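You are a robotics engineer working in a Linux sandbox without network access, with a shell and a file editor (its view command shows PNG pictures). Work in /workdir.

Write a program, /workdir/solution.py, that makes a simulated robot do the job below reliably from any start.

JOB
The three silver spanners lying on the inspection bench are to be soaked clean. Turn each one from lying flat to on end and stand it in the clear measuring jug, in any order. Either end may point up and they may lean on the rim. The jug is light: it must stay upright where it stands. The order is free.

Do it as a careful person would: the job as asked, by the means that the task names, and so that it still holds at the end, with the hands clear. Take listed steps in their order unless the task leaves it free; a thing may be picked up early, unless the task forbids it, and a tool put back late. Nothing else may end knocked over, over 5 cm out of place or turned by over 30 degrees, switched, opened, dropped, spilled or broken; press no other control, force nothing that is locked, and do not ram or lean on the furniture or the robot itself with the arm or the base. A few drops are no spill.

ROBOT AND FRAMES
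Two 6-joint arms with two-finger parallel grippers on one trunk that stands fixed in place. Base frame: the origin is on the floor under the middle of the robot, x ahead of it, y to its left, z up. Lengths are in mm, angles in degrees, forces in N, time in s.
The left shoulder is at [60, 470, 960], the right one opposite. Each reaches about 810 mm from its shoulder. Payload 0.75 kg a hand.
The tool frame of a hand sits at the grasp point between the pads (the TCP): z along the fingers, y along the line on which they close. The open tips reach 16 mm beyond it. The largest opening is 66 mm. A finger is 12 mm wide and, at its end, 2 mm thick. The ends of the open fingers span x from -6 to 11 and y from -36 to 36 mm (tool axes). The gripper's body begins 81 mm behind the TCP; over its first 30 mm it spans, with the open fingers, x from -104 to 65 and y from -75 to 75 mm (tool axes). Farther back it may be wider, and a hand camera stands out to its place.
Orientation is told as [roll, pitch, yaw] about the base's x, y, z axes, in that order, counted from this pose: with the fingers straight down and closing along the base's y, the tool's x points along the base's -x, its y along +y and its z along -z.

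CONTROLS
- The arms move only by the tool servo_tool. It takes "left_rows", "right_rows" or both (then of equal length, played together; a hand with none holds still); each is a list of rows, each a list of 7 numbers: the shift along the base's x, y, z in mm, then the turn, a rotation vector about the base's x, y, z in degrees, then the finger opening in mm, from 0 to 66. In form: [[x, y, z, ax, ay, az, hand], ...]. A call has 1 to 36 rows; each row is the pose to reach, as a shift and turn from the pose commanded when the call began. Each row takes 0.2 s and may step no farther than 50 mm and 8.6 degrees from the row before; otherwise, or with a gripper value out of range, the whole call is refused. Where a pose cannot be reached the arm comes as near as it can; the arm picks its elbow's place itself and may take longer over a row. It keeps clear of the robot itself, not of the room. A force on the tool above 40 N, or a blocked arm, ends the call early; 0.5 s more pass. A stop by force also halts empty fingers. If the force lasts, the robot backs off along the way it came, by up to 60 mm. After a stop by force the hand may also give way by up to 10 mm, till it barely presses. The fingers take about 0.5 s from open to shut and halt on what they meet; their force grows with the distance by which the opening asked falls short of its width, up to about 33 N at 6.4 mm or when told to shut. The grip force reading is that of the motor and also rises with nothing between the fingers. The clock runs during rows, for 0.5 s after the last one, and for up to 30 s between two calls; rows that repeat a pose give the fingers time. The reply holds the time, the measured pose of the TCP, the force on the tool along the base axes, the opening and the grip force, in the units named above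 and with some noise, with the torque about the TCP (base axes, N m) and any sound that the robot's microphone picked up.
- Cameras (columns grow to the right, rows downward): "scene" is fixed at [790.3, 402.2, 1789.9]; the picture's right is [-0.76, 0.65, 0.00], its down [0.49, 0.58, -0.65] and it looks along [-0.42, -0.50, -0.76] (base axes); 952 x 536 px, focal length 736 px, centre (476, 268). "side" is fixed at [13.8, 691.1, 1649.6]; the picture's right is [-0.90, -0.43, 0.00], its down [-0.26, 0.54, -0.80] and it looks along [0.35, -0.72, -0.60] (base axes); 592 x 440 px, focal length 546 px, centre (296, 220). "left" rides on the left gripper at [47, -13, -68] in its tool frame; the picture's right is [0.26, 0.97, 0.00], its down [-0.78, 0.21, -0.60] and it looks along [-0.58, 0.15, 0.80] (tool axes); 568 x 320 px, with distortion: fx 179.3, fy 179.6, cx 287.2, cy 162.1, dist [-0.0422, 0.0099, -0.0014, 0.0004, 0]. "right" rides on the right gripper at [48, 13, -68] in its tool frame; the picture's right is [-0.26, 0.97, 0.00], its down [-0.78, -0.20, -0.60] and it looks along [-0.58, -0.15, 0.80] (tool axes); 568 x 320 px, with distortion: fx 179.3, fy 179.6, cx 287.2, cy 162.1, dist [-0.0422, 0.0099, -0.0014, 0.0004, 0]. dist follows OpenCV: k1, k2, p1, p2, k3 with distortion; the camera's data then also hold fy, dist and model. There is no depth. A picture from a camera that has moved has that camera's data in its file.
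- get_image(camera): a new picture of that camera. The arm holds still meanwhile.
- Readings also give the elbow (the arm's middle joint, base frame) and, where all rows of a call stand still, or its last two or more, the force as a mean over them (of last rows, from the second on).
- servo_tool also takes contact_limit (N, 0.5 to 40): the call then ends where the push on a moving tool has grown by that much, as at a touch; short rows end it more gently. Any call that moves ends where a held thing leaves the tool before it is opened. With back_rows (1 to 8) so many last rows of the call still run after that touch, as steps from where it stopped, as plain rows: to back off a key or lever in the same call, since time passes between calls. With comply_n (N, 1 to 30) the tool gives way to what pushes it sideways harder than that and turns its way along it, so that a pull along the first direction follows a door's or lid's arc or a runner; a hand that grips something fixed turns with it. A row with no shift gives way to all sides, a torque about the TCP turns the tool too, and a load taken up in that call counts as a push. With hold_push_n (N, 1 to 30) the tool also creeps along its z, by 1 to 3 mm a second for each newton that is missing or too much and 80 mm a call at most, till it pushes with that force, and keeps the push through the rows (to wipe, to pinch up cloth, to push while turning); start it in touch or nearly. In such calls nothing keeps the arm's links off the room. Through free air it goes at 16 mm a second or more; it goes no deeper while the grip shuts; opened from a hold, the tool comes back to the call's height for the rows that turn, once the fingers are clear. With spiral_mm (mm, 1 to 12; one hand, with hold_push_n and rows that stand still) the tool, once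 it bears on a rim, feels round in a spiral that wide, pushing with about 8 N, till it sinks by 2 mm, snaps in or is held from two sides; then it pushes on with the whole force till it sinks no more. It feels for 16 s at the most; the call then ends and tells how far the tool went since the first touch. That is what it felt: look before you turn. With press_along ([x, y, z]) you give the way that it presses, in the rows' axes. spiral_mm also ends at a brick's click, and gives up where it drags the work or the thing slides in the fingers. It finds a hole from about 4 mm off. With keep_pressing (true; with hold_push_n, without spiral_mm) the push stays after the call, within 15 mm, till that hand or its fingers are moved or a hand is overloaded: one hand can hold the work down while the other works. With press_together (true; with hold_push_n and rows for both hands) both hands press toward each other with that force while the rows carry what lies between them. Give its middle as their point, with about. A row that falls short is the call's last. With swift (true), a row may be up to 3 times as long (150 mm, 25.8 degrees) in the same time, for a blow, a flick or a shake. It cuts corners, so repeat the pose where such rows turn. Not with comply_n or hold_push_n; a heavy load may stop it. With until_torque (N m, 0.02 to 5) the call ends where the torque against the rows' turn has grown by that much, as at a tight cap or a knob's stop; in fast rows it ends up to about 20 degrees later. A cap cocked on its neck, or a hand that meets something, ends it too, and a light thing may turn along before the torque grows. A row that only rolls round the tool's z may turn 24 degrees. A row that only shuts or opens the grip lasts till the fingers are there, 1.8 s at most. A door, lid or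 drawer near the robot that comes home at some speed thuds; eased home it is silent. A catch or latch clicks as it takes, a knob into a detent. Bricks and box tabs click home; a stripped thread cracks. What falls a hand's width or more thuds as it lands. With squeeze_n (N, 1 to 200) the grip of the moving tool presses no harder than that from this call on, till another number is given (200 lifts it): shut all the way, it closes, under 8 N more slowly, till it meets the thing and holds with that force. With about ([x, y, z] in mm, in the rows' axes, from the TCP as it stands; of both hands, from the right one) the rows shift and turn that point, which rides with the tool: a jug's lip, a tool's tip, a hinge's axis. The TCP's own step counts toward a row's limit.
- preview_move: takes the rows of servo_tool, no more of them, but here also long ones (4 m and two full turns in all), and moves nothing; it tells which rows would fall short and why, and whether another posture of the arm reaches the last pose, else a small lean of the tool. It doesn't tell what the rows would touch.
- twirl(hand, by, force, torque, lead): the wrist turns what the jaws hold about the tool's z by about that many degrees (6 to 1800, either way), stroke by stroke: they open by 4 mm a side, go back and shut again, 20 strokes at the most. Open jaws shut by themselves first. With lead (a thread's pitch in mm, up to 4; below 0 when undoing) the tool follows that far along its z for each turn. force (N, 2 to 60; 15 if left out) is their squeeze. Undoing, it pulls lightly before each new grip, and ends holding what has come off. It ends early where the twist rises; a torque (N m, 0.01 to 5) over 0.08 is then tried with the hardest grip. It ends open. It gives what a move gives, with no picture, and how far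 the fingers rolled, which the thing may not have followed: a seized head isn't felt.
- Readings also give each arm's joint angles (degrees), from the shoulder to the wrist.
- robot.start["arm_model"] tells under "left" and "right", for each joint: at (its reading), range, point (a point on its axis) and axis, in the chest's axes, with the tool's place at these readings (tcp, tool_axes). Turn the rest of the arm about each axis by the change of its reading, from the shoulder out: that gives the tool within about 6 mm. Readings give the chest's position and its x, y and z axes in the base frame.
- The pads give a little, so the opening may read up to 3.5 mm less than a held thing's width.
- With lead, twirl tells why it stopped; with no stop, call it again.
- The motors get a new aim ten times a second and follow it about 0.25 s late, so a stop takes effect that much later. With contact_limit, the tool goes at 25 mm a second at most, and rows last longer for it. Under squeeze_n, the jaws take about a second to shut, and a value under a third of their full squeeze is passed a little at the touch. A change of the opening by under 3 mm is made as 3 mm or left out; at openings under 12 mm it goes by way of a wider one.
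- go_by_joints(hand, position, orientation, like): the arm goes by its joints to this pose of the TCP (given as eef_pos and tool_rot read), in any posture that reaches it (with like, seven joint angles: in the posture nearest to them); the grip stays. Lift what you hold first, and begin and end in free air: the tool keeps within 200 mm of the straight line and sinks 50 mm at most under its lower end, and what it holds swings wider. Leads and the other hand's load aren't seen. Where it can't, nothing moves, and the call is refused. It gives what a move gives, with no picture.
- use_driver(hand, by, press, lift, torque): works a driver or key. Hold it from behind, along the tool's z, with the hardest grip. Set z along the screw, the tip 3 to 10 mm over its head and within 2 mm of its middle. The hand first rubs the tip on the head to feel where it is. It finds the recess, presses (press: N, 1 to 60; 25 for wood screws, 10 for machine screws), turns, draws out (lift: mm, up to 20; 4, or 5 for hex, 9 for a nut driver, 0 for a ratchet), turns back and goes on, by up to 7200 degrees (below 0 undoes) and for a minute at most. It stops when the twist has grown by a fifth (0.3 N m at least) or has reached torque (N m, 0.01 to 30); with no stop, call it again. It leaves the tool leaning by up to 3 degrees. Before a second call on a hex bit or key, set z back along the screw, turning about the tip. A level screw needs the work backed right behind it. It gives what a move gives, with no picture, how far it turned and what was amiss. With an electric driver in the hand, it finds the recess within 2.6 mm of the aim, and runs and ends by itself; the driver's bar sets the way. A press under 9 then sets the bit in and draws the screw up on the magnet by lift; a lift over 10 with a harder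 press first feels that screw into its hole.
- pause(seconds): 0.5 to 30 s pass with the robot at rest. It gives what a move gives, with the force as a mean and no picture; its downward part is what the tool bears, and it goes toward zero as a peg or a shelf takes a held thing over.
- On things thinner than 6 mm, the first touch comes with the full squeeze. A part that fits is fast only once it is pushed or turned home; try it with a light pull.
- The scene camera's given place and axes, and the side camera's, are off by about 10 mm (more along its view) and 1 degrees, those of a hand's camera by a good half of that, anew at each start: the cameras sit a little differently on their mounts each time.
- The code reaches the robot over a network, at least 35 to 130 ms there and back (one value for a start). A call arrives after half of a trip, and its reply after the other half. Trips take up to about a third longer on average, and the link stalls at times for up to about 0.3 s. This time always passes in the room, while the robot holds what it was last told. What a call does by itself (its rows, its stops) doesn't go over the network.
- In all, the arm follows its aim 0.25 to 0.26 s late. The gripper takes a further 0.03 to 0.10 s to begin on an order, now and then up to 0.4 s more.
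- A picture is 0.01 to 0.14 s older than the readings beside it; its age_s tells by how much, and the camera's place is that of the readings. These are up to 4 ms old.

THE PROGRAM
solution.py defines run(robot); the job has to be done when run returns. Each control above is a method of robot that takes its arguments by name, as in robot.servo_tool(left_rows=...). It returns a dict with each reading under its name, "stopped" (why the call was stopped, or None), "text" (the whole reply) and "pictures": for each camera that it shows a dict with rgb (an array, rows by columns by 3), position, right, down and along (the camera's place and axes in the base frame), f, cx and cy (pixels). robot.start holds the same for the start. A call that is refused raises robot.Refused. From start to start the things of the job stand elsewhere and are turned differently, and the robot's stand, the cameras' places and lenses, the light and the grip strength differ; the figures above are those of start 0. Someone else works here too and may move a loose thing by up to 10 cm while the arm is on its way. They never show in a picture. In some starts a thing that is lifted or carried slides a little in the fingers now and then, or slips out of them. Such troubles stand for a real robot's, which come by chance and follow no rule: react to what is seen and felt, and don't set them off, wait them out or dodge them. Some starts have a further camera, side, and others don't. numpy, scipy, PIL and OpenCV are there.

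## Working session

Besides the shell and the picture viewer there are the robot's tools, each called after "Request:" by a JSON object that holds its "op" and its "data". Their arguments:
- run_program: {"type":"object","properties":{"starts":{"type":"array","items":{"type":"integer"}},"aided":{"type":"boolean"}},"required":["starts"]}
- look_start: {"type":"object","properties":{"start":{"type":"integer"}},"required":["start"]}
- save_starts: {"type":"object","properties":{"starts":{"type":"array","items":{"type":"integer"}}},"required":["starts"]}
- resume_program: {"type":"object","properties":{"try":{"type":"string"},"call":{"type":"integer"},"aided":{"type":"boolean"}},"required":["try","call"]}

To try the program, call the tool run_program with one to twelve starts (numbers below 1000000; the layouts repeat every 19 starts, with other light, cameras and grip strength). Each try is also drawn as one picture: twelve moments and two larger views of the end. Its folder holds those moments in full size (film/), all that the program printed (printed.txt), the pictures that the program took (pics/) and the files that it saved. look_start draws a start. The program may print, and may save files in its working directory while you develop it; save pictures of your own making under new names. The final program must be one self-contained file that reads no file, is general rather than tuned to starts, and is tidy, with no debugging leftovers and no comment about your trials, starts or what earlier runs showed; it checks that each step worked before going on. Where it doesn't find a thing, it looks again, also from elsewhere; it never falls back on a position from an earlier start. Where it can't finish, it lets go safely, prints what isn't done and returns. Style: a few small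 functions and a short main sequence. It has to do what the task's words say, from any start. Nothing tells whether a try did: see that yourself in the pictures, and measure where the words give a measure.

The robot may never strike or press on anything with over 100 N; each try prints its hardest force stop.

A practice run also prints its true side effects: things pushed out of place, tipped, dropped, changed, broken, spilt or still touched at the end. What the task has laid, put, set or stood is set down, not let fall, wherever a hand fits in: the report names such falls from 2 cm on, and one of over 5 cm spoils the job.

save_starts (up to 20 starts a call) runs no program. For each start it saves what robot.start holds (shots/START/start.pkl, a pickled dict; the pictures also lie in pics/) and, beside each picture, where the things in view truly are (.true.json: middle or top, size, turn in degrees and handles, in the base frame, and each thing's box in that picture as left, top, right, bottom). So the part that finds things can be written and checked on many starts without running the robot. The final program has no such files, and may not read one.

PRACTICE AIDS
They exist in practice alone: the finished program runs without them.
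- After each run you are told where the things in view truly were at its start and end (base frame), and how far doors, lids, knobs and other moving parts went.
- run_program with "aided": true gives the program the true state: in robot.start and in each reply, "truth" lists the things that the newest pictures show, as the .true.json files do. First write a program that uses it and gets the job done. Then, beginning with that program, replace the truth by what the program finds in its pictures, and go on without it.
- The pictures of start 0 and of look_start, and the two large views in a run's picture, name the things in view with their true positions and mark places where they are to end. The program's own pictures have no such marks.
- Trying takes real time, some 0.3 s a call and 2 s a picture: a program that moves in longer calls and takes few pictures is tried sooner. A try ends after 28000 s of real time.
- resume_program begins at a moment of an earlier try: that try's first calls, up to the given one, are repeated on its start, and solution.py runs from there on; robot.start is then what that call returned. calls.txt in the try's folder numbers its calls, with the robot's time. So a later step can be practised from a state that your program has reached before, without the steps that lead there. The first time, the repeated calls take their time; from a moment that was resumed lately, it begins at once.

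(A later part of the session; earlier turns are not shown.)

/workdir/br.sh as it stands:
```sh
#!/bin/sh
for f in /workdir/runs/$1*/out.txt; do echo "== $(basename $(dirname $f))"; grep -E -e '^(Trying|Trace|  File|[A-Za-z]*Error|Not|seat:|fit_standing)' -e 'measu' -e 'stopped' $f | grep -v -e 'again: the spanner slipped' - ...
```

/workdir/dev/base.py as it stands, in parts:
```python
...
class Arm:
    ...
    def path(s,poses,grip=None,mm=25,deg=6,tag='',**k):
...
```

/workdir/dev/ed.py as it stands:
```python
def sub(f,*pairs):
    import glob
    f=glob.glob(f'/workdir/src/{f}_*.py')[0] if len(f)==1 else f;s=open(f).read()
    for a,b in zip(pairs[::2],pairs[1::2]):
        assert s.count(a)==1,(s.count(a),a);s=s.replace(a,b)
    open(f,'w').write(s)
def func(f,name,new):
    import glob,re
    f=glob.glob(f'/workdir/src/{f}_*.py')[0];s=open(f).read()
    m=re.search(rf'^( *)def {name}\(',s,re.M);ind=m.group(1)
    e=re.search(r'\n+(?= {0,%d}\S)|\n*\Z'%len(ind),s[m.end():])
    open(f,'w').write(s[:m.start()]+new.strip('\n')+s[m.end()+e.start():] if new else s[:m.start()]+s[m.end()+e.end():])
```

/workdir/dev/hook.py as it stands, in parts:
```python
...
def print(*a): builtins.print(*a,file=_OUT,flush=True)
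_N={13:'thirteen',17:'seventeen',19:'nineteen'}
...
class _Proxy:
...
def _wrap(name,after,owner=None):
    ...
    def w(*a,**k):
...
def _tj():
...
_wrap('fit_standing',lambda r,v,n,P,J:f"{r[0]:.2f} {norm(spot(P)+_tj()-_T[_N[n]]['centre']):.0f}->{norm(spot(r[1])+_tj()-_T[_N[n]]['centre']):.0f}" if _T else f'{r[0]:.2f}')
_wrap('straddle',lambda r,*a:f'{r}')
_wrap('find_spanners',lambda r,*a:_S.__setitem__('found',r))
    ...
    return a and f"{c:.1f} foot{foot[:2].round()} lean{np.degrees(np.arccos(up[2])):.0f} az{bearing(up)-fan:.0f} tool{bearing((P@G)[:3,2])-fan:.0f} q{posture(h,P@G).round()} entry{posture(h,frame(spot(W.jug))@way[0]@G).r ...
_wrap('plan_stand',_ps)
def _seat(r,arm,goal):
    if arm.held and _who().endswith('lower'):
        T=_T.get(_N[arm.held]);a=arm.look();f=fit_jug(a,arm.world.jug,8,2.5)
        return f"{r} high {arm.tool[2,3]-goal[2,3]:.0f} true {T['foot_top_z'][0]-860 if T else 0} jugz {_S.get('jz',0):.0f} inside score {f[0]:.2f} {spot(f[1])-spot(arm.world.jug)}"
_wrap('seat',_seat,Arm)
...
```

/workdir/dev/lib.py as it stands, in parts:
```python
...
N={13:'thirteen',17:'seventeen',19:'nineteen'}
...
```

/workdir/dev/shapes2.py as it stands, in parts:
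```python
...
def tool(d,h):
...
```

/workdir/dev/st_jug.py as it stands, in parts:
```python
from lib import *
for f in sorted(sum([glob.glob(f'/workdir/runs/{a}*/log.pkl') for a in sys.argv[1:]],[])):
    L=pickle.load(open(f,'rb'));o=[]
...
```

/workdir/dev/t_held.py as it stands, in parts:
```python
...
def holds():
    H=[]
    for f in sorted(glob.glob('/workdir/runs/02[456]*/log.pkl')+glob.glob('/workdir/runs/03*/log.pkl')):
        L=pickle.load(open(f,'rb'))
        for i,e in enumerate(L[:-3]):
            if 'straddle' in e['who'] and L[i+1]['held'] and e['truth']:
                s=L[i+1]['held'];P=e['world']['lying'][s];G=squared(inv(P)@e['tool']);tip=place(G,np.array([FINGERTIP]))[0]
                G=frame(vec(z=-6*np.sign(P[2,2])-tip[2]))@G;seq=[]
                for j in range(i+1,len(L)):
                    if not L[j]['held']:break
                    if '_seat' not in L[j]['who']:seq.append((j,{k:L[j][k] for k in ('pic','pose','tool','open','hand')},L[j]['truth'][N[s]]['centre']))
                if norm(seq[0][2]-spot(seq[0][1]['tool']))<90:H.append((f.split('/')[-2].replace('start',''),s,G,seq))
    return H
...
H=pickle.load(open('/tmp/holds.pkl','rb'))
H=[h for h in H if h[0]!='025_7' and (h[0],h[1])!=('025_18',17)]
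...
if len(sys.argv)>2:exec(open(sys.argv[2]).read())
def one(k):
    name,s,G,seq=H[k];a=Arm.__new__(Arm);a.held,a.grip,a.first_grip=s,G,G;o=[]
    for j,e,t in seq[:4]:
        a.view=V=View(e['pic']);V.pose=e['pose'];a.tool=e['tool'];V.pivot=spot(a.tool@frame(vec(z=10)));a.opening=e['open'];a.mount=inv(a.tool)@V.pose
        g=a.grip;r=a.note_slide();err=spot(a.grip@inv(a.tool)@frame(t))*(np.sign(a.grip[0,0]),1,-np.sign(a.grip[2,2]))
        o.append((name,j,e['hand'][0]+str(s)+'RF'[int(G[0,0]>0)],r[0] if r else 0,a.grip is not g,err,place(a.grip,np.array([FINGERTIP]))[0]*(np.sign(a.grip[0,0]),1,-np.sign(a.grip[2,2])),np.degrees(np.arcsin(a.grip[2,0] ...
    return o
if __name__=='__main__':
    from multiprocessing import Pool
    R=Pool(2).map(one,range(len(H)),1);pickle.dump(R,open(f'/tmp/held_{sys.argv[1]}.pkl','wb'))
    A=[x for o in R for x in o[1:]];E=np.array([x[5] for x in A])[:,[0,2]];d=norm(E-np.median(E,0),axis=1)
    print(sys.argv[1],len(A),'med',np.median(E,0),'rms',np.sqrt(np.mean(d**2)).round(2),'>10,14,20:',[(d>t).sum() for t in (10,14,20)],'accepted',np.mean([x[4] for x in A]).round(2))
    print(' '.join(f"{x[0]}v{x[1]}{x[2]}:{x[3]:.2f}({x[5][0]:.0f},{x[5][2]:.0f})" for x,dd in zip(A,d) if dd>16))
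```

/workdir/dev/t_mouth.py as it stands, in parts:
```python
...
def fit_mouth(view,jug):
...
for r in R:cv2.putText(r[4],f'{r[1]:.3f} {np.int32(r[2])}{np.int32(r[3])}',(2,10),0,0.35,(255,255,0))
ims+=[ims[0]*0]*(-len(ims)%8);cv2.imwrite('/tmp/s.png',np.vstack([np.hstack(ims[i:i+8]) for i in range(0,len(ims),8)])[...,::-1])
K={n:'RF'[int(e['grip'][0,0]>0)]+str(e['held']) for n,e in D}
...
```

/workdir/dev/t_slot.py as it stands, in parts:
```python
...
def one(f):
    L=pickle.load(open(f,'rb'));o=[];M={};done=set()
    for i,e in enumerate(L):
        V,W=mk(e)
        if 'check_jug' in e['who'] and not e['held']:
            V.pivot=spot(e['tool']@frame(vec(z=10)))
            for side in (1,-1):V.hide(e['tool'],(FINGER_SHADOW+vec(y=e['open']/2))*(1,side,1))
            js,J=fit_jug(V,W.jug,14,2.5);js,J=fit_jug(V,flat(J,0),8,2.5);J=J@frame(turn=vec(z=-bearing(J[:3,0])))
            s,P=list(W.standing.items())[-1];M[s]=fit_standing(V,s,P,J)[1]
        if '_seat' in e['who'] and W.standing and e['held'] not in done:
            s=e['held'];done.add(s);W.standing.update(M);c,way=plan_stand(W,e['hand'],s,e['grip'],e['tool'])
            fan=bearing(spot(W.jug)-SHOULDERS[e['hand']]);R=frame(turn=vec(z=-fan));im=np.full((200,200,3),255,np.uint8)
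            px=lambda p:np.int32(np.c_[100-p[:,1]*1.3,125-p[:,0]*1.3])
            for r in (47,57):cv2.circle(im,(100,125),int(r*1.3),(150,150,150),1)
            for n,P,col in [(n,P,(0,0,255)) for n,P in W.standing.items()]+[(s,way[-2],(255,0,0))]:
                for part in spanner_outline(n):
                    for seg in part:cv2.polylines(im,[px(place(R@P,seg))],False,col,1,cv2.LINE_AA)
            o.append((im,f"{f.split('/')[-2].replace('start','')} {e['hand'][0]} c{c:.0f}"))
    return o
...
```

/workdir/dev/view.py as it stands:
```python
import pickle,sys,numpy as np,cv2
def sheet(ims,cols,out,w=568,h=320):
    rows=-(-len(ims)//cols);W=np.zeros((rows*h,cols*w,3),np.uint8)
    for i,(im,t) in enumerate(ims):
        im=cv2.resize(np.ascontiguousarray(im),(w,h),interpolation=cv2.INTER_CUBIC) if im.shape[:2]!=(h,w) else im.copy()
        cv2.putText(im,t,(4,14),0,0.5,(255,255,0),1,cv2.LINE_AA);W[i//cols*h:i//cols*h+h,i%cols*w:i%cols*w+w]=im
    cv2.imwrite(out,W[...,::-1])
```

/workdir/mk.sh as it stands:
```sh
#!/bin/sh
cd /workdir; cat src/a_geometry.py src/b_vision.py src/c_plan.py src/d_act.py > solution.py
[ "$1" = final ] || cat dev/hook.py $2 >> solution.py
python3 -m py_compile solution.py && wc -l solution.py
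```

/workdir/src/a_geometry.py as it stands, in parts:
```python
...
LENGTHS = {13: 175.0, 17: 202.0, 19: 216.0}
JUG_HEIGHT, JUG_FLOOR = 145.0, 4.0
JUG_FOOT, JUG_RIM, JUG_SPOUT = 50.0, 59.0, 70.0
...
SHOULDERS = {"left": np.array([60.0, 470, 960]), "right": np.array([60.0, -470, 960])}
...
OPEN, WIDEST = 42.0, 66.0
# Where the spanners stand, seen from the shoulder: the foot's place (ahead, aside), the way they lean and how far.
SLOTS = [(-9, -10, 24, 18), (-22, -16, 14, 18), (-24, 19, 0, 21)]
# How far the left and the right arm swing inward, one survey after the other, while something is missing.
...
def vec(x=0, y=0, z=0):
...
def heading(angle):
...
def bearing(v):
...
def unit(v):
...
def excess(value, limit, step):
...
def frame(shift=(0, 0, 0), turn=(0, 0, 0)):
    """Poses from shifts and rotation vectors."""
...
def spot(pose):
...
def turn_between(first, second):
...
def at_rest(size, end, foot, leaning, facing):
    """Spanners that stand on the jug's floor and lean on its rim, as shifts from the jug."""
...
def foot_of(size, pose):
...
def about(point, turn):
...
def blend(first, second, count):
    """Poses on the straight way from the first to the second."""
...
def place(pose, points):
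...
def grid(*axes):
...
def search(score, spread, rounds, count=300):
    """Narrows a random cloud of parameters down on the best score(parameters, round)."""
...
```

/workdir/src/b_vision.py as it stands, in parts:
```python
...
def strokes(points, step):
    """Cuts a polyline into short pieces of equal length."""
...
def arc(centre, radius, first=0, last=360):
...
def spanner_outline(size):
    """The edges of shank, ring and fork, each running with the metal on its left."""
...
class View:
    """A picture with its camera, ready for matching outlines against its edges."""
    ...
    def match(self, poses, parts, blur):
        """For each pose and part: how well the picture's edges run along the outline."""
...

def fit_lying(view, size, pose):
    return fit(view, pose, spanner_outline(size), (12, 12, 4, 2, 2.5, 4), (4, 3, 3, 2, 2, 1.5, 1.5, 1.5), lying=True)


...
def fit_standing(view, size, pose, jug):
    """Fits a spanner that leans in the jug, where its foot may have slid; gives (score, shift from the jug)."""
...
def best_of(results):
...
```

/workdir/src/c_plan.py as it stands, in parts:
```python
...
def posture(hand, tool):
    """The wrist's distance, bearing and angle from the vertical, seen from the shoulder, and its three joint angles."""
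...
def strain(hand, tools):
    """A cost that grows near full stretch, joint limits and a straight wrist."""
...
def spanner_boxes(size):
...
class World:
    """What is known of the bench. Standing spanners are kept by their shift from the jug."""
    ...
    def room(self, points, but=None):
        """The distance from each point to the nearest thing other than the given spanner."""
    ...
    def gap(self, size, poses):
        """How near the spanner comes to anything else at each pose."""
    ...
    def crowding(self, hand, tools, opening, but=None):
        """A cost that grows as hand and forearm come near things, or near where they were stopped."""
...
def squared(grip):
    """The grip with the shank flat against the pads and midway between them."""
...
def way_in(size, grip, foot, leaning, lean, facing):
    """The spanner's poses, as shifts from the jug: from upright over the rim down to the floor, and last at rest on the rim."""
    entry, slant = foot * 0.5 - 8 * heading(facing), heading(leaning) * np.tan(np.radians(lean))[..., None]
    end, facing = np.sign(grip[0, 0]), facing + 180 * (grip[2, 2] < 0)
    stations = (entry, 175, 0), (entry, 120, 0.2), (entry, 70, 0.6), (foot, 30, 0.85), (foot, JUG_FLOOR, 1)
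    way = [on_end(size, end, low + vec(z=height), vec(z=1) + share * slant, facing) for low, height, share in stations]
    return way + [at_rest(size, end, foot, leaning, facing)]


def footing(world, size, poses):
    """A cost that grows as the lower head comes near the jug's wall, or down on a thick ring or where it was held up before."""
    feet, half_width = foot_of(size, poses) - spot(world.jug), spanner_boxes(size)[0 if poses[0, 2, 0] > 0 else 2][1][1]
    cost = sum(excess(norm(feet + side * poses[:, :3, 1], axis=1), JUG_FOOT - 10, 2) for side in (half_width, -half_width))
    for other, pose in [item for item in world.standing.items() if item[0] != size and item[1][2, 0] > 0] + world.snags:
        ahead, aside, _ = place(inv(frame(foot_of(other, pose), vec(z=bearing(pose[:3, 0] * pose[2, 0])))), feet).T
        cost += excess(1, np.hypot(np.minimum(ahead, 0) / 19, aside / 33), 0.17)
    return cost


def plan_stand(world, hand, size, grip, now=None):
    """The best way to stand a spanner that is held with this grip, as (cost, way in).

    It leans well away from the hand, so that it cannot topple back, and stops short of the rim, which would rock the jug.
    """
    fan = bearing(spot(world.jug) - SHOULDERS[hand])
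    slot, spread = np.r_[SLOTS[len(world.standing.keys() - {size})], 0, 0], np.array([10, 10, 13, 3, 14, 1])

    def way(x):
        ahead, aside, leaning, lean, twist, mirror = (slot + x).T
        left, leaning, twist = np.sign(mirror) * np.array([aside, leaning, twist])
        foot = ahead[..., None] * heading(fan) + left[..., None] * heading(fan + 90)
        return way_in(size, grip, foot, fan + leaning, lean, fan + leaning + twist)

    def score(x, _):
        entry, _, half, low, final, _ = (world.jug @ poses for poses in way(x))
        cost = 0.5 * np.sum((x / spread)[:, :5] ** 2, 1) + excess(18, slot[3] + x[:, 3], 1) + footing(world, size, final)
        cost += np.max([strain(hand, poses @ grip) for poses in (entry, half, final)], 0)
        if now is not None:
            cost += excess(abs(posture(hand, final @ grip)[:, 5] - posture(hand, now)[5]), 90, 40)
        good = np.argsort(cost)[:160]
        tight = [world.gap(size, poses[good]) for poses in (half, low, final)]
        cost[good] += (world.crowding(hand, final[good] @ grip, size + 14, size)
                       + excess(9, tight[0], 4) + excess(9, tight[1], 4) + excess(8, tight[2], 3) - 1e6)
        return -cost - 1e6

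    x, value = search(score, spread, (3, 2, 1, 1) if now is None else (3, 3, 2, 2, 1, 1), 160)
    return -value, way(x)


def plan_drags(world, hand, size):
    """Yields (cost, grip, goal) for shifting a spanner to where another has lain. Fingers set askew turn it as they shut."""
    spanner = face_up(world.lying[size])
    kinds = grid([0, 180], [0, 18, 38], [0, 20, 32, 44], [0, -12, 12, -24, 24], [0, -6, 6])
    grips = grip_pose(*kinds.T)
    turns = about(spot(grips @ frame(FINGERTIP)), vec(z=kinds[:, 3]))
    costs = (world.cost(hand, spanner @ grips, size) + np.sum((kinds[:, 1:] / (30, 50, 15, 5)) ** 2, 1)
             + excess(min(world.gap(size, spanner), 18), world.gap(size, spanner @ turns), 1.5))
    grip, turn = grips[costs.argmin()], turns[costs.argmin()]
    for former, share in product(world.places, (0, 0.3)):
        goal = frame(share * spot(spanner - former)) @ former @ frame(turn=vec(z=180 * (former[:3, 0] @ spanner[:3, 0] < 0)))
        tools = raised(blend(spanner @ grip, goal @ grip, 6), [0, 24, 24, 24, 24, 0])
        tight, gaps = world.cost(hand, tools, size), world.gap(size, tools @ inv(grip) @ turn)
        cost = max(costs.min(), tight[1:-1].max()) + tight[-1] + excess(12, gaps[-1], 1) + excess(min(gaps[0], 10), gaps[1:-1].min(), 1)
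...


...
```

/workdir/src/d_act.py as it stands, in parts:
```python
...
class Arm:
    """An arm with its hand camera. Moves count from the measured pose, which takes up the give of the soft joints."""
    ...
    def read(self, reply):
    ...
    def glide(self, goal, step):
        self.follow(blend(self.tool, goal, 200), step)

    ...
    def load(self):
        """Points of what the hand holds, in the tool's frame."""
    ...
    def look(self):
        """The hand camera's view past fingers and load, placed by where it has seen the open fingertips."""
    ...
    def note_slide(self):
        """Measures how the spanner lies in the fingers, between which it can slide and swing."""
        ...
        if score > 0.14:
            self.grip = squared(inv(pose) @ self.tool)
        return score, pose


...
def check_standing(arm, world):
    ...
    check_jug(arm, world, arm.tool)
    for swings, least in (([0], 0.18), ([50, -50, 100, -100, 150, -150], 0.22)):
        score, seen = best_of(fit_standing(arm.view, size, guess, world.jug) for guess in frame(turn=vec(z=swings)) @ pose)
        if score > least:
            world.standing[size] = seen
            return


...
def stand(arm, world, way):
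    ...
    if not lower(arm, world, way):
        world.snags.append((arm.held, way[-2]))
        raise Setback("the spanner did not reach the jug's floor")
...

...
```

```bash
cd /workdir/dev && python3 - <<'E'
s=open('t_held.py').read()
s=s.replace("L[j]['truth'][N[s]]['centre']))","L[j]['truth'][N[s]]))").replace("norm(seq[0][2]-spot","norm(seq[0][2]['centre']-spot")
s=s[:s.index("def one(k)")]+'''def one(k):
    name,s,G,seq=H[k];a=Arm.__new__(Arm);a.held,a.grip,a.first_grip=s,G,G;o=[]
    for n,(j,e,T) in enumerate(seq[:5]):
        a.view=V=View(e['pic']);V.pose=e['pose'];a.tool=e['tool'];V.pivot=spot(a.tool@frame(vec(z=10)));a.opening=e['open'];a.mount=inv(a.tool)@V.pose
        g=a.grip;r=a.note_slide();end=np.sign(a.grip[0,0]);P=a.tool@inv(a.grip);ahead=unit(a.tool[:3,2]*(1,1,0))
        up=heading(T['yaw']+180*(end<0))*np.sin(np.radians(abs(90-T['tilt'])))
        if abs(P[2,0])>0.6:o.append((name,j,e['hand'][0]+str(s)+'RF'[int(G[0,0]>0)],r[0],np.degrees(np.arcsin(up@ahead)-np.arcsin(end*P[:3,0]@ahead)),(T['centre']-spot(P))[2],n))
    return o
if __name__=='__main__':
    from multiprocessing import Pool
    R=Pool(2).map(one,[k for k in range(len(H)) if len(H[k][3])>2],1);pickle.dump(R,open(f'/tmp/held_{sys.argv[1]}.pkl','wb'))
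    A=[x for o in R for x in o if x[6] in (2,4)]
    for k in 'FR':
        E=np.array([x[4:6] for x in A if x[2][-1]==k]);m=np.median(E,0);print(sys.argv[1],k,len(E),'med',m,'p68',np.percentile(abs(E-m),68,axis=0),'p90',np.percentile(abs(E-m),90,axis=0))
    print(' '.join(f"{x[0][1:]}v{x[1]}{x[2]}:{x[3]:.2f}({x[4]:.0f}°,{x[5]:.0f})" for x in A if abs(x[4]-1)>7.5))
'''
open('t_held.py','w').write(s)
E
cat > /tmp/vD.py <<'E'
import os
LO,HI=eval(os.environ['P'])
_ns=Arm.note_slide
def ns(self):
    g=self.grip;score,pose=_ns(self)
    if self.grip is not g and norm(turn_between(g,self.grip))<12:
        self.grip=blend(g,self.grip,11)[int(np.interp(score,(0.14,HI),(LO,10)))]
    return score,pose
Arm.note_slide=ns
E
rm /tmp/holds.pkl; export OMP_NUM_THREADS=1 OPENBLAS_NUM_THREADS=1; time python3 t_held.py now; P=3,0.34 python3 t_held.py b /tmp/vD.py
```

```text
now F 98 med [-1.   3.6] p68 [0.9 5.1] p90 [1.6 7.8]
now R 124 med [0.3 1.4] p68 [1.4 5.7] p90 [2.6 9.6]
26_5v15r17F:0.11(10°,-28) 32_316v26r19F:0.14(-8°,9) 33_320v10l13R:0.21(11°,1) 26_5v15r17F:0.12(30°,-31) 32_316v26r19F:0.14(-8°,9)
b F 98 med [-0.9  3.1] p68 [0.8 3.9] p90 [1.9 9.5]
b R 124 med [0.1 1.5] p68 [1.3 4.7] p90 [2.4 7.5]
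26_5v15r17F:0.11(10°,-28) 26_5v15r17F:0.12(30°,-31)
real	2m25.099s
user	4m29.578s
sys	0m12.557s
```

```bash
cd /workdir && cat > /tmp/e.py <<'E'
import sys;sys.path.insert(0,'/workdir/dev')
from ed import *
func('a','blend','''
def blend(first, second, shares):
    """The poses that lie these shares of the straight way from the first to the second."""
    part = np.asarray(shares)[..., None]
    return frame(part * spot(second - first)) @ about(spot(first), part * turn_between(first, second)) @ first
''')
sub('a','''# Where the spanners stand, seen from the shoulder: the foot's place (ahead, aside), the way they lean and how far.
SLOTS = [(-9, -10, 24, 18), (-22, -16, 14, 18), (-24, 19, 0, 21)]''',
'''# A spanner is let go at this lean, with its foot so far beside the jug's middle that others fit in next to it.
LEAN, LANE = 18.0, 21.0''')
sub('b','''def fit_lying(''','''def fit_mouth(view, jug):
    """Fits the jug from straight above, where only an arc of it shows past the fingers."""
    circles = [strokes(arc((0, 0, height), radius), 3) for height, radius in ((JUG_HEIGHT, JUG_RIM), (2, JUG_FOOT))]
    shifts = grid(range(-22, 23), range(-22, 23), [0])
    scores = view.match(frame(shifts) @ jug, circles, 1) @ (0.7, 0.3) - (norm(shifts, axis=1) / 180) ** 2
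    return scores.max(), frame(shifts[scores.argmax()]) @ jug


def fit_lying(''')
sub('c','blend(spanner @ grip, goal @ grip, 6)','blend(spanner @ grip, goal @ grip, np.linspace(0, 1, 6))',
'(entry, 70, 0.6), (foot, 30, 0.85)','(foot - 3 * heading(facing), 70, 0.6), (foot, 30, 0.85)')
func('c','footing','''
def footing(world, size, poses):
    """A cost that grows as the lower head comes near the jug's wall, down on another spanner or where it was held up before."""
    end = np.sign(poses[0, 2, 0])
    radius = spanner_boxes(size)[0 if end > 0 else 2][1][1]
    head = place(poses, (radius * heading(np.arange(-90, 91, 45)) + vec(LENGTHS[size] / 2 - radius)) * -end)
    cost = excess(norm((head - spot(world.jug))[..., :2], axis=2), JUG_FOOT - 9, 2).max(1)
    cost += excess(9, world.room(head[:, :, None] + vec(z=np.arange(0, 81, 16)), size).min(2), 3).sum(1)
    return cost + sum(excess(20, norm(foot_of(size, poses) - spot(world.jug) - snag, axis=1), 6) for snag in world.snags)
''')
func('c','plan_stand','''
def plan_stand(world, hand, size, grip, now=None):
    """The best way to stand a spanner that is held with this grip, as (cost, way in).

    It leans well away from the hand, so that it cannot topple back, and stops short of the rim, which would rock the jug.
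    """
    fan, spread = bearing(spot(world.jug) - SHOULDERS[hand]), np.array([12, 18, 30, 3, 12])
    more_to_come = len(world.standing.keys() | {size}) < len(LENGTHS)

    def way(x):
        ahead, aside, leaning, lean, twist = (x + (-8, 0, fan, LEAN, 0)).T
        foot = ahead[..., None] * heading(leaning) + aside[..., None] * heading(leaning + 90)
        return way_in(size, grip, foot, leaning, lean, leaning + twist)

    def score(x, _):
        entry, _, half, _, final, _ = (world.jug @ poses for poses in way(x))
        cost = 0.5 * np.sum((x / spread) ** 2, 1) + excess(0, x[:, 3], 1) + excess(LANE, abs(x[:, 1]), 5) * more_to_come
        cost += np.max([strain(hand, poses @ grip) for poses in (entry, half, final)], 0) + footing(world, size, final)
        if now is not None:
            cost += excess(abs(posture(hand, final @ grip)[:, 5] - posture(hand, now)[5]), 90, 40)
        good = np.argsort(cost)[:120]
        cost[good] += world.crowding(hand, final[good] @ grip, size + 14, size) + excess(8, world.gap(size, final[good]), 3) - 1e6
        return -cost - 1e6

    x, value = search(score, spread, (3, 2, 1, 1), 120) if now is None else search(score, spread, (3, 3, 2, 2, 1, 1, 1), 300)
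    return -value, way(x)
''')
sub('d','blend(self.tool, goal, 200)','blend(self.tool, goal, np.linspace(0, 1, 200))',
'''            self.grip = squared(inv(pose) @ self.tool)
''','''            seen = squared(inv(pose) @ self.tool)
            swung = norm(turn_between(self.grip, seen)) > 12
            self.grip = seen if swung else blend(self.grip, seen, np.interp(score, (0.14, 0.32), (0.4, 1)))
''',
'''    for swings, least in (([0], 0.18), ([50, -50, 100, -100, 150, -150], 0.22)):
        score, seen = best_of(fit_standing(arm.view, size, guess, world.jug) for guess in frame(turn=vec(z=swings)) @ pose)
        if score > least:
            world.standing[size] = seen
            return
''','''    swings = range(0, 360, 60) if len(world.standing) == 1 else [0]
    score, seen = best_of(fit_standing(arm.view, size, guess, world.jug) for guess in frame(turn=vec(z=swings)) @ pose)
    if score > 0.18:
        world.standing[size] = seen
''',
'''    arm.look()
    return plan_stand(''','''    score, jug = fit_mouth(arm.look(), world.jug)
    if score > 0.05:
        world.jug = jug
    return plan_stand(''',
'world.snags.append((arm.held, way[-2]))','world.snags.append(foot_of(arm.held, way[-2]))')
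sub('/workdir/dev/hook.py',"_wrap('straddle'","_wrap('fit_mouth',lambda r,v,J:f'{r[0]:.3f} {spot(r[1]-J)}')\n_wrap('check_standing',lambda r,a,w:' '.join(f\"{n}:{norm(spot(P)+_tj()-_T[_N[n]]['centre']):.0f}\" for n,P in w.standing.items()) if _T else '')\n_wrap('straddle'")
sub('/workdir/br.sh','fit_standing)','check_standing)','s/fit_standing:/fs/','s/check_standing:/fs/')
E
python3 /tmp/e.py && ./mk.sh && cd dev && cat > t_seq.py <<'E'
from lib import *
if len(sys.argv)>2:exec(open(sys.argv[2]).read())
def one(f):
    L=pickle.load(open(f,'rb'));o=[];rng=np.random.default_rng(0)
    for slide in ((0,0),(0,1),(1,1)):
        M={};cs=[];im=np.full((200,170,3),255,np.uint8);px=lambda p:np.int32(np.c_[85-p[:,1]*1.3,120-p[:,0]*1.3])
        for r in (47,57):cv2.circle(im,(85,120),int(r*1.3),(150,150,150),1)
        for i,e in enumerate(L):
            if '_seat' in e['who'] and e['held'] not in M:
                W=World();W.__dict__.update(e['world']);W.standing=dict(M);W.snags=[];s=e['held'];c,way=plan_stand(W,e['hand'],s,L[i-1]['grip'],L[i-1]['tool']);cs.append(f'{c:.0f}')
                if not M:R=frame(turn=vec(z=-bearing(spot(W.jug)-SHOULDERS[e['hand']])))
                P=way[-1];end=np.sign(P[2,0]);ft=foot_of(s,P)*(1,1,0);az=bearing(P[:3,0]*end)
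                while len(M)<2 and slide[len(M)] and norm(ft)<41:ft=ft-heading(az)
                M[s]=at_rest(s,end,ft,az,az+180*(P[:3,2]@heading(az)<0)) if len(M)<2 else way[-2]
                for part in spanner_outline(s):
                    for seg in part:cv2.polylines(im,[px(place(R@M[s],seg))],False,[(0,150,0),(0,0,255),(255,0,0)][len(M)-1],1,cv2.LINE_AA)
        o.append((im,f"{f.split('/')[-2].replace('start','')} "+' '.join(cs)))
    return o
from multiprocessing import Pool
ims=sum(Pool(2).map(one,sorted(sum([glob.glob(f'/workdir/runs/{a}*/log.pkl') for a in sys.argv[1].split(',')],[]))),[])
for im,t in ims:cv2.putText(im,t,(2,12),0,0.45,(0,0,0))
ims=[im for im,t in ims];ims+=[ims[0]*0]*(-len(ims)%9)
cv2.imwrite('/tmp/s.png',np.vstack([np.hstack(ims[i:i+9]) for i in range(0,len(ims),9)])[...,::-1])
E
export OMP_NUM_THREADS=1 OPENBLAS_NUM_THREADS=1 && time python3 t_seq.py 033,031_start304
```

```text
1249 solution.py
real	0m12.125s
user	0m19.260s
sys	0m2.787s
```

View /tmp/s.png

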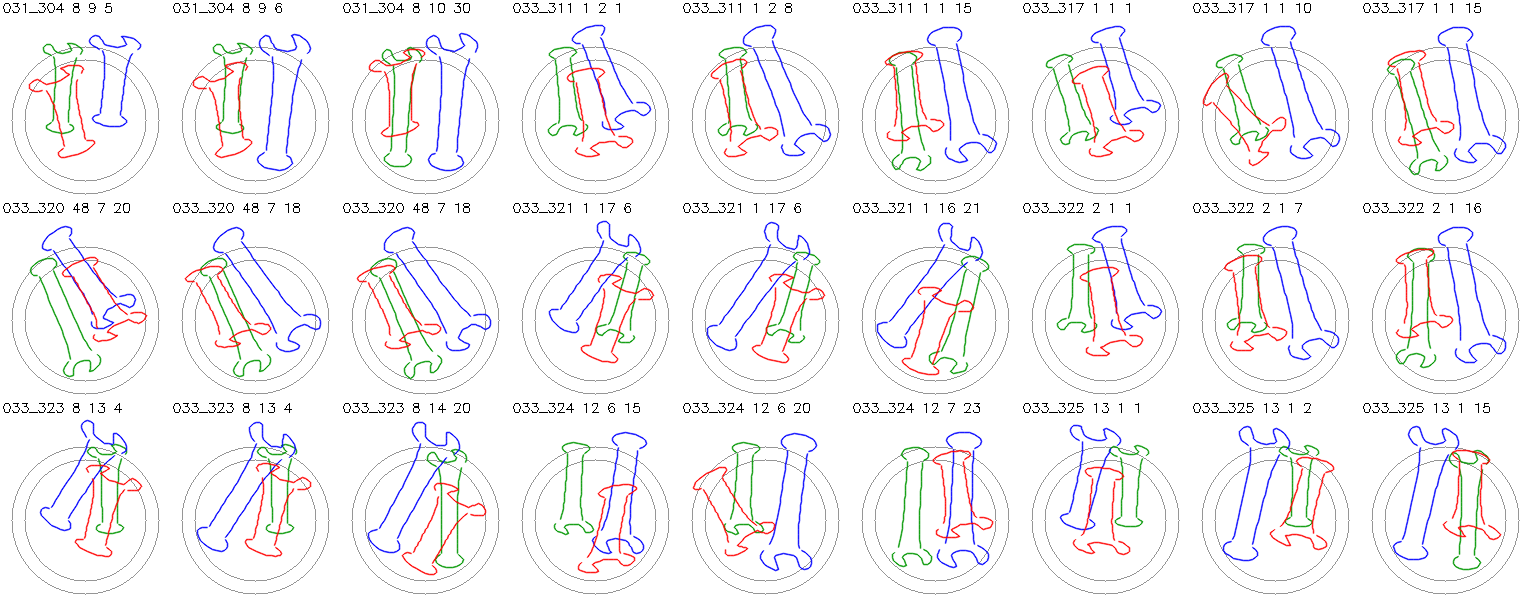

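```bash
cd /workdir && cat > /tmp/e.py <<'E'
import sys;sys.path.insert(0,'/workdir/dev')
from ed import *
func('c','footing','''
def footing(world, size, poses):
    """A cost that grows as the lower head comes near the jug's wall, down on another spanner or where it was held up before."""
    end, edge = np.sign(poses[0, 2, 0]), heading([-90, -45, -20, 0, 20, 45, 90])
    radius = spanner_boxes(size)[0 if end > 0 else 2][1][1]
    head = place(poses, (radius * edge + vec(LENGTHS[size] / 2 - radius)) * -end)
    cost = excess(norm((head - spot(world.jug))[..., :2], axis=2), JUG_FOOT - 9, 1.5).max(1)
    room = world.room(head[:, :, None] + vec(z=np.arange(0, 85, 14)), size).min(2)
    cost += excess(9, room, 5).max(1) + excess(4, room, 1) @ (edge[:, 0] ** 2 + 0.15)
    return cost + sum(excess(20, norm(foot_of(size, poses) - spot(world.jug) - snag, axis=1), 6) for snag in world.snags)
''')
E
python3 /tmp/e.py && ./mk.sh && cd dev && export OMP_NUM_THREADS=1 OPENBLAS_NUM_THREADS=1 && time python3 t_seq.py 033,031_start304
```

```text
1250 solution.py
real	0m17.913s
user	0m27.455s
sys	0m3.927s
```

View /tmp/s.png

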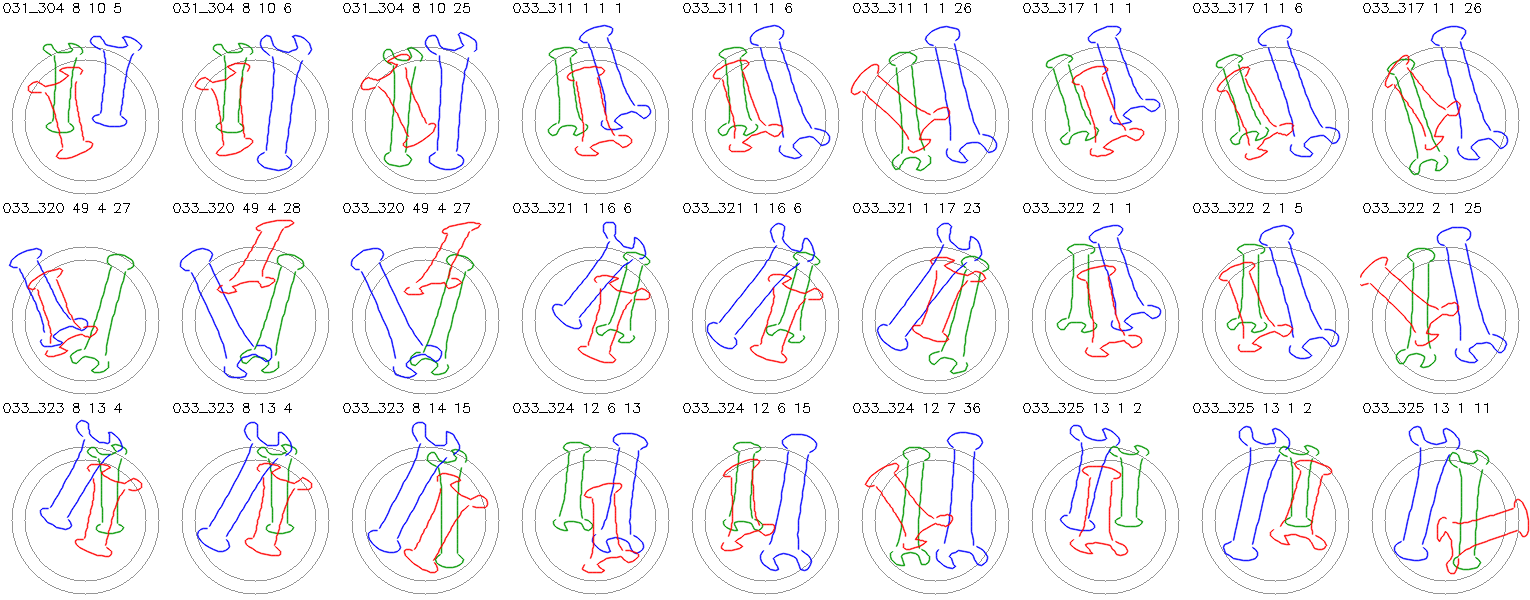

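```bash
cd /workdir && cat > /tmp/e.py <<'E'
import sys;sys.path.insert(0,'/workdir/dev')
from ed import *
sub('c','''        ahead, aside, leaning, lean, twist = (x + (-8, 0, fan, LEAN, 0)).T
''','''        ahead, aside, leaning, lean, twist = (usual + x).T
''','''    fan, spread = bearing(spot(world.jug) - SHOULDERS[hand]), np.array([12, 18, 30, 3, 12])
''','''    usual, spread = np.array([(-8, 0, bearing(spot(world.jug) - SHOULDERS[hand]), LEAN, 0), (12, 18, 30, 3, 12)])
''','''        cost = 0.5 * np.sum((x / spread) ** 2, 1) + excess(0, x[:, 3], 1) + excess(LANE, abs(x[:, 1]), 5) * more_to_come
''','''        ahead, aside, _, lean, _ = (usual + x).T
        cost = 0.5 * np.sum((x / spread) ** 2, 1) + excess(LEAN, lean, 1) + excess(LANE, abs(aside), 5) * more_to_come
        cost += excess(np.hypot(ahead + np.tan(np.radians(lean)) * JUG_HEIGHT, aside), JUG_RIM - 10, 1.5)
''')
E
python3 /tmp/e.py && ./mk.sh && cd dev && export OMP_NUM_THREADS=1 OPENBLAS_NUM_THREADS=1 && cat t_pp.py
```

```text
1252 solution.py
from lib import *
def g(G):return f"tip{place(G,np.array([FINGERTIP]))[0][0]:.0f} lean{np.degrees(np.arcsin(G[2,0]*np.sign(G[2,2]))):.0f} az{bearing(G[:3,1])-90:.0f} side{np.degrees(G[2,1]):.0f}"
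for r in sys.argv[1:]:
    L=logs(r);e=L[3];_,W=mk(e);hands=[e['hand'],({'left','right'}-{e['hand']}).pop()];print(r,spot(W.jug),spot(W.press),round(bearing(W.press[:3,0])))
    for k in range(7):
        if not W.lying:break
        t=time.time();h,n,G,goal=plan_pick(W,hands);hands.sort(key=lambda x:x!=h);c=W.cost(h,face_up(W.lying[n])@G[None],n)[0]
        if goal is not None:print('  ',h,n,g(G),f'{c:.0f} drag',spot(goal));W.lying[n]=goal;continue
        s,way=plan_stand(W,h,n,G);print('  ',h,n,g(G),f'pick {c:.0f} stand {s:.0f}',posture(h,W.jug@way[-2]@G).round(),f'{time.time()-t:.1f}s');W.lying.pop(n);W.standing[n]=way[-1]
```

Request:
{"op": "run_program", "data": {"starts": [311,317,320,323,326,327,328,329], "aided": true}}

```text
start 311: the program ran to its end; ended at 311 s after 155 calls; force stops 1, the hardest at 42 N; side effects: none; picture: runs/034_start311/film.png
truly, at the start (base frame, mm): nineteen millimetre spanner middle [390.0, 150.0, 865.0], turned -90.0 degrees; measuring jug middle [515.0, 110.0, 932.0], turned 0.0 degrees; seventeen millimetre spanner middle [330.0, 150.0, 865.0], turned -90.0 degrees; thirteen millimetre spanner middle [270.0, 150.0, 864.0], turned -90.0 degrees; press ram middle [360.0, 400.0, 1052.0], slid to -0.0 (shut 0.0, open 60.0); press lever middle [402.0, 456.0, 1180.0], turned to -0.0 degrees (shut 0.0, open 100.0); steel end plug middle [500.0, 320.0, 871.0], turned -90.0 degrees; steel end plug middle [510.0, 390.0, 871.0], turned -20.0 degrees; steel end plug middle [495.0, 465.0, 871.0], turned 50.0 degrees
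truly, at the end (base frame, mm): nineteen millimetre spanner middle [524.0, 109.0, 963.0], turned 143.0 degrees; measuring jug middle [513.0, 109.0, 932.0], turned 2.0 degrees; seventeen millimetre spanner middle [506.0, 89.0, 951.0], turned 151.0 degrees; thirteen millimetre spanner middle [525.0, 106.0, 945.0], turned 145.0 degrees; press lever middle [402.0, 456.0, 1180.0], turned to -0.0 degrees (shut 0.0, open 100.0); press ram middle [360.0, 400.0, 1052.0], slid to -0.0 (shut 0.0, open 60.0); oil can middle [360.0, 700.0, 953.0], turned -15.0 degrees; steel end plug middle [495.0, 465.0, 871.0], turned 50.0 degrees
truly, parts that move: press ram slides from 0 (shut) to 60 (open) mm: -0 at the start, -0 to -0 on the way, -0 at the end; press lever turns from 0 (shut) to 100 (open) degrees: -0 at the start, -0 to -0 on the way, -0 at the end; jaw drawer slides from 0 (shut) to 380 (open) mm: 0 at the start, 0 to 0 on the way, 0 at the end

start 317: the program ran to its end; ended at 358 s after 178 calls; force stops 1, the hardest at 40 N; side effects: none; picture: runs/034_start317/film.png
truly, at the start (base frame, mm): nineteen millimetre spanner middle [390.0, 150.0, 865.0], turned -90.0 degrees; measuring jug middle [515.0, 110.0, 932.0], turned 0.0 degrees; seventeen millimetre spanner middle [330.0, 150.0, 865.0], turned -90.0 degrees; thirteen millimetre spanner middle [270.0, 150.0, 864.0], turned -90.0 degrees; press ram middle [360.0, 400.0, 1052.0], slid to -0.0 (shut 0.0, open 60.0); press lever middle [402.0, 456.0, 1180.0], turned to -0.0 degrees (shut 0.0, open 100.0); steel end plug middle [500.0, 320.0, 871.0], turned -90.0 degrees; steel end plug middle [510.0, 390.0, 871.0], turned -20.0 degrees; steel end plug middle [495.0,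 465.0, 871.0], turned 50.0 degrees
truly, at the end (base frame, mm): nineteen millimetre spanner middle [526.0, 112.0, 958.0], turned 155.0 degrees; measuring jug middle [515.0, 108.0, 932.0], turned 1.0 degrees; seventeen millimetre spanner middle [510.0, 99.0, 949.0], turned 149.0 degrees; thirteen millimetre spanner middle [503.0, 82.0, 944.0], turned 167.0 degrees; press lever middle [402.0, 456.0, 1180.0], turned to -0.0 degrees (shut 0.0, open 100.0); press ram middle [360.0, 400.0, 1052.0], slid to -0.0 (shut 0.0, open 60.0); oil can middle [360.0, 700.0, 953.0], turned -15.0 degrees; steel end plug middle [495.0, 465.0, 871.0], turned 50.0 degrees
truly, parts that move: press ram slides from 0 (shut) to 60 (open) mm: -0 at the start, -0 to -0 on the way, -0 at the end; press lever turns from 0 (shut) to 100 (open) degrees: -0 at the start, -0 to -0 on the way, -0 at the end; jaw drawer slides from 0 (shut) to 380 (open) mm: 0 at the start, 0 to 0 on the way, 0 at the end

start 320: the program ran to its end; ended at 275 s after 144 calls; force stops 0; side effects: none; picture: runs/034_start320/film.png
truly, at the start (base frame, mm): nineteen millimetre spanner middle [490.0, 100.0, 865.0], turned -90.0 degrees; measuring jug middle [615.0, 60.0, 932.0], turned 0.0 degrees; seventeen millimetre spanner middle [430.0, 100.0, 865.0], turned -90.0 degrees; thirteen millimetre spanner middle [370.0, 100.0, 864.0], turned -90.0 degrees; press ram middle [460.0, 350.0, 1052.0], slid to -0.0 (shut 0.0, open 60.0); press lever middle [502.0, 406.0, 1180.0], turned to -0.0 degrees (shut 0.0, open 100.0)
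truly, at the end (base frame, mm): nineteen millimetre spanner middle [615.0, 42.0, 963.0], turned -179.0 degrees; measuring jug middle [611.0, 58.0, 932.0], turned 3.0 degrees; seventeen millimetre spanner middle [616.0, 62.0, 950.0], turned 161.0 degrees; thirteen millimetre spanner middle [612.0, 33.0, 945.0], turned 175.0 degrees; press ram middle [460.0, 350.0, 1052.0], slid to -0.0 (shut 0.0, open 60.0); press lever middle [502.0, 406.0, 1180.0], turned to -0.0 degrees (shut 0.0, open 100.0); oil can middle [460.0, 650.0, 953.0], turned -15.0 degrees
truly, parts that move: press ram slides from 0 (shut) to 60 (open) mm: -0 at the start, -0 to -0 on the way, -0 at the end; press lever turns from 0 (shut) to 100 (open) degrees: -0 at the start, -0 to -0 on the way, -0 at the end; jaw drawer slides from 0 (shut) to 380 (open) mm: 0 at the start, 0 to 0 on the way, 0 at the end; toggle clamp bar turns from -3 (shut) to 100 (open) degrees: 81.1 at the start, 81.1 to 81.1 on the way, 81.1 at the end; toggle clamp link turns from -170 (shut) to 15 (open) degrees: -116.5 at the start, -116.5 to -116.5 on the way, -116.5 at the end

start 323: the program ran to its end; ended at 367 s after 195 calls; force stops 0; side effects: none; picture: runs/034_start323/film.png
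truly, at the start (base frame, mm): nineteen millimetre spanner middle [440.0, -50.0, 865.0], turned -90.0 degrees; measuring jug middle [565.0, -90.0, 932.0], turned 0.0 degrees; seventeen millimetre spanner middle [380.0, -50.0, 865.0], turned -90.0 degrees; thirteen millimetre spanner middle [320.0, -50.0, 864.0], turned -90.0 degrees; press lever middle [452.0, 256.0, 1180.0], turned to -0.0 degrees (shut 0.0, open 100.0); oil can middle [410.0, 500.0, 953.0], turned -15.0 degrees; press ram middle [410.0, 200.0, 1052.0], slid to -0.0 (shut 0.0, open 60.0); oil pad tin middle [585.0, 510.0, 870.0], turned -90.0 degrees; rubber stamp middle [600.0, 380.0, 899.0], turned -10.0 degrees; steel end plug middle [545.0, 265.0, 871.0], turned 50.0 degrees
truly, at the end (base frame, mm): nineteen millimetre spanner middle [556.0, -77.0, 972.0], turned 50.0 degrees; measuring jug middle [555.0, -95.0, 932.0], turned -5.0 degrees; seventeen millimetre spanner middle [554.0, -80.0, 954.0], turned -2.0 degrees; thirteen millimetre spanner middle [552.0, -101.0, 940.0], turned 16.0 degrees; oil can middle [410.0, 500.0, 953.0], turned -15.0 degrees; press lever middle [452.0, 256.0, 1180.0], turned to -0.0 degrees (shut 0.0, open 100.0); press ram middle [410.0, 200.0, 1052.0], slid to -0.0 (shut 0.0, open 60.0)
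truly, parts that move: press lever turns from 0 (shut) to 100 (open) degrees: -0 at the start, -0 to -0 on the way, -0 at the end; press ram slides from 0 (shut) to 60 (open) mm: -0 at the start, -0 to -0 on the way, -0 at the end; jaw drawer slides from 0 (shut) to 380 (open) mm: 0 at the start, 0 to 0 on the way, 0 at the end

start 326: the program ran to its end; ended at 305 s after 161 calls; force stops 0; side effects: none; picture: runs/034_start326/film.png
truly, at the start (base frame, mm): nineteen millimetre spanner middle [417.0, -205.0, 865.0], turned -135.0 degrees; measuring jug middle [477.0, -321.0, 932.0], turned -45.0 degrees; seventeen millimetre spanner middle [375.0, -163.0, 865.0], turned -135.0 degrees; thirteen millimetre spanner middle [332.0, -120.0, 864.0], turned -135.0 degrees
truly, at the end (base frame, mm): nineteen millimetre spanner middle [484.0, -320.0, 956.0], turned -168.0 degrees; measuring jug middle [476.0, -322.0, 932.0], turned -45.0 degrees; seventeen millimetre spanner middle [472.0, -285.0, 954.0], turned 33.0 degrees; thirteen millimetre spanner middle [483.0, -315.0, 942.0], turned 36.0 degrees
truly, parts that move: press ram slides from 0 (shut) to 60 (open) mm: -0 at the start, -0 to -0 on the way, -0 at the end; jaw drawer slides from 0 (shut) to 380 (open) mm: 0 at the start, 0 to 0 on the way, 0 at the end; press lever turns from 0 (shut) to 100 (open) degrees: -0 at the start, -0 to -0 on the way, -0 at the end

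start 327: the program ran to its end; ended at 281 s after 147 calls; force stops 0; side effects: none; picture: runs/034_start327/film.png
truly, at the start (base frame, mm): nineteen millimetre spanner middle [490.0, 50.0, 865.0], turned -90.0 degrees; measuring jug middle [615.0, 10.0, 932.0], turned 0.0 degrees; seventeen millimetre spanner middle [430.0, 50.0, 865.0], turned -90.0 degrees; thirteen millimetre spanner middle [370.0, 50.0, 864.0], turned -90.0 degrees; press ram middle [460.0, 300.0, 1052.0], slid to -0.0 (shut 0.0, open 60.0); press lever middle [502.0, 356.0, 1180.0], turned to -0.0 degrees (shut 0.0, open 100.0); steel end plug middle [600.0, 220.0, 871.0], turned -90.0 degrees
truly, at the end (base frame, mm): nineteen millimetre spanner middle [610.0, 12.0, 958.0], turned 167.0 degrees; measuring jug middle [613.0, 15.0, 932.0], turned -2.0 degrees; seventeen millimetre spanner middle [618.0, 22.0, 951.0], turned 163.0 degrees; thirteen millimetre spanner middle [614.0, 14.0, 940.0], turned 129.0 degrees; press lever middle [502.0, 356.0, 1180.0], turned to -0.0 degrees (shut 0.0, open 100.0); press ram middle [460.0, 300.0, 1052.0], slid to -0.0 (shut 0.0, open 60.0); oil can middle [460.0, 600.0, 953.0], turned -15.0 degrees
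truly, parts that move: press ram slides from 0 (shut) to 60 (open) mm: -0 at the start, -0 to -0 on the way, -0 at the end; press lever turns from 0 (shut) to 100 (open) degrees: -0 at the start, -0 to -0 on the way, -0 at the end; jaw drawer slides from 0 (shut) to 380 (open) mm: 0 at the start, 0 to 0 on the way, 0 at the end

start 328: the program ran to its end; ended at 442 s after 230 calls; force stops 0; side effects: none; picture: runs/034_start328/film.png
truly, at the start (base frame, mm): nineteen millimetre spanner middle [417.0, -205.0, 865.0], turned -135.0 degrees; measuring jug middle [477.0, -321.0, 932.0], turned -45.0 degrees; seventeen millimetre spanner middle [375.0, -163.0, 865.0], turned -135.0 degrees; thirteen millimetre spanner middle [332.0, -120.0, 864.0], turned -135.0 degrees
truly, at the end (base frame, mm): nineteen millimetre spanner middle [465.0, -321.0, 959.0], turned -123.0 degrees; measuring jug middle [469.0, -334.0, 932.0], turned -28.0 degrees; seventeen millimetre spanner middle [466.0, -311.0, 952.0], turned 30.0 degrees; thirteen millimetre spanner middle [472.0, -330.0, 943.0], turned 39.0 degrees
truly, parts that move: press ram slides from 0 (shut) to 60 (open) mm: -0 at the start, -0 to -0 on the way, -0 at the end; jaw drawer slides from 0 (shut) to 380 (open) mm: 0 at the start, 0 to 0 on the way, 0 at the end; press lever turns from 0 (shut) to 100 (open) degrees: -0 at the start, -0 to -0 on the way, -0 at the end

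start 329: the program ran to its end; ended at 557 s after 292 calls; force stops 1, the hardest at 40 N; side effects: none; picture: runs/034_start329/film.png
truly, at the start (base frame, mm): nineteen millimetre spanner middle [440.0, 0.0, 865.0], turned -90.0 degrees; measuring jug middle [565.0, -40.0, 932.0], turned 0.0 degrees; seventeen millimetre spanner middle [380.0, 0.0, 865.0], turned -90.0 degrees; thirteen millimetre spanner middle [320.0, 0.0, 864.0], turned -90.0 degrees; press lever middle [452.0, 306.0, 1180.0], turned to -0.0 degrees (shut 0.0, open 100.0); press ram middle [410.0, 250.0, 1052.0], slid to -0.0 (shut 0.0, open 60.0); oil can middle [410.0, 550.0, 953.0], turned -15.0 degrees; rubber stamp middle [600.0, 430.0, 899.0], turned -10.0 degrees; steel end plug middle [545.0, 315.0, 871.0], turned 50.0 degrees; oil pad tin middle [585.0, 560.0, 870.0], turned -90.0 degrees
truly, at the end (base frame, mm): nineteen millimetre spanner middle [563.0, -50.0, 957.0], turned 143.0 degrees; measuring jug middle [565.0, -42.0, 932.0], turned 0.0 degrees; seventeen millimetre spanner middle [553.0, -63.0, 952.0], turned 130.0 degrees; thirteen millimetre spanner middle [569.0, -47.0, 941.0], turned 48.0 degrees; press lever middle [452.0, 306.0, 1180.0], turned to -0.0 degrees (shut 0.0, open 100.0); press ram middle [410.0, 250.0, 1052.0], slid to -0.0 (shut 0.0, open 60.0); oil can middle [410.0, 550.0, 953.0], turned -15.0 degrees
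truly, parts that move: press lever turns from 0 (shut) to 100 (open) degrees: -0 at the start, -0 to -0 on the way, -0 at the end; press ram slides from 0 (shut) to 60 (open) mm: -0 at the start, -0 to -0 on the way, -0 at the end; jaw drawer slides from 0 (shut) to 380 (open) mm: 0 at the start, 0 to 0 on the way, 0 at the end; toggle clamp bar turns from -3 (shut) to 100 (open) degrees: 81.1 at the start, 81.1 to 81.1 on the way, 81.1 at the end
```

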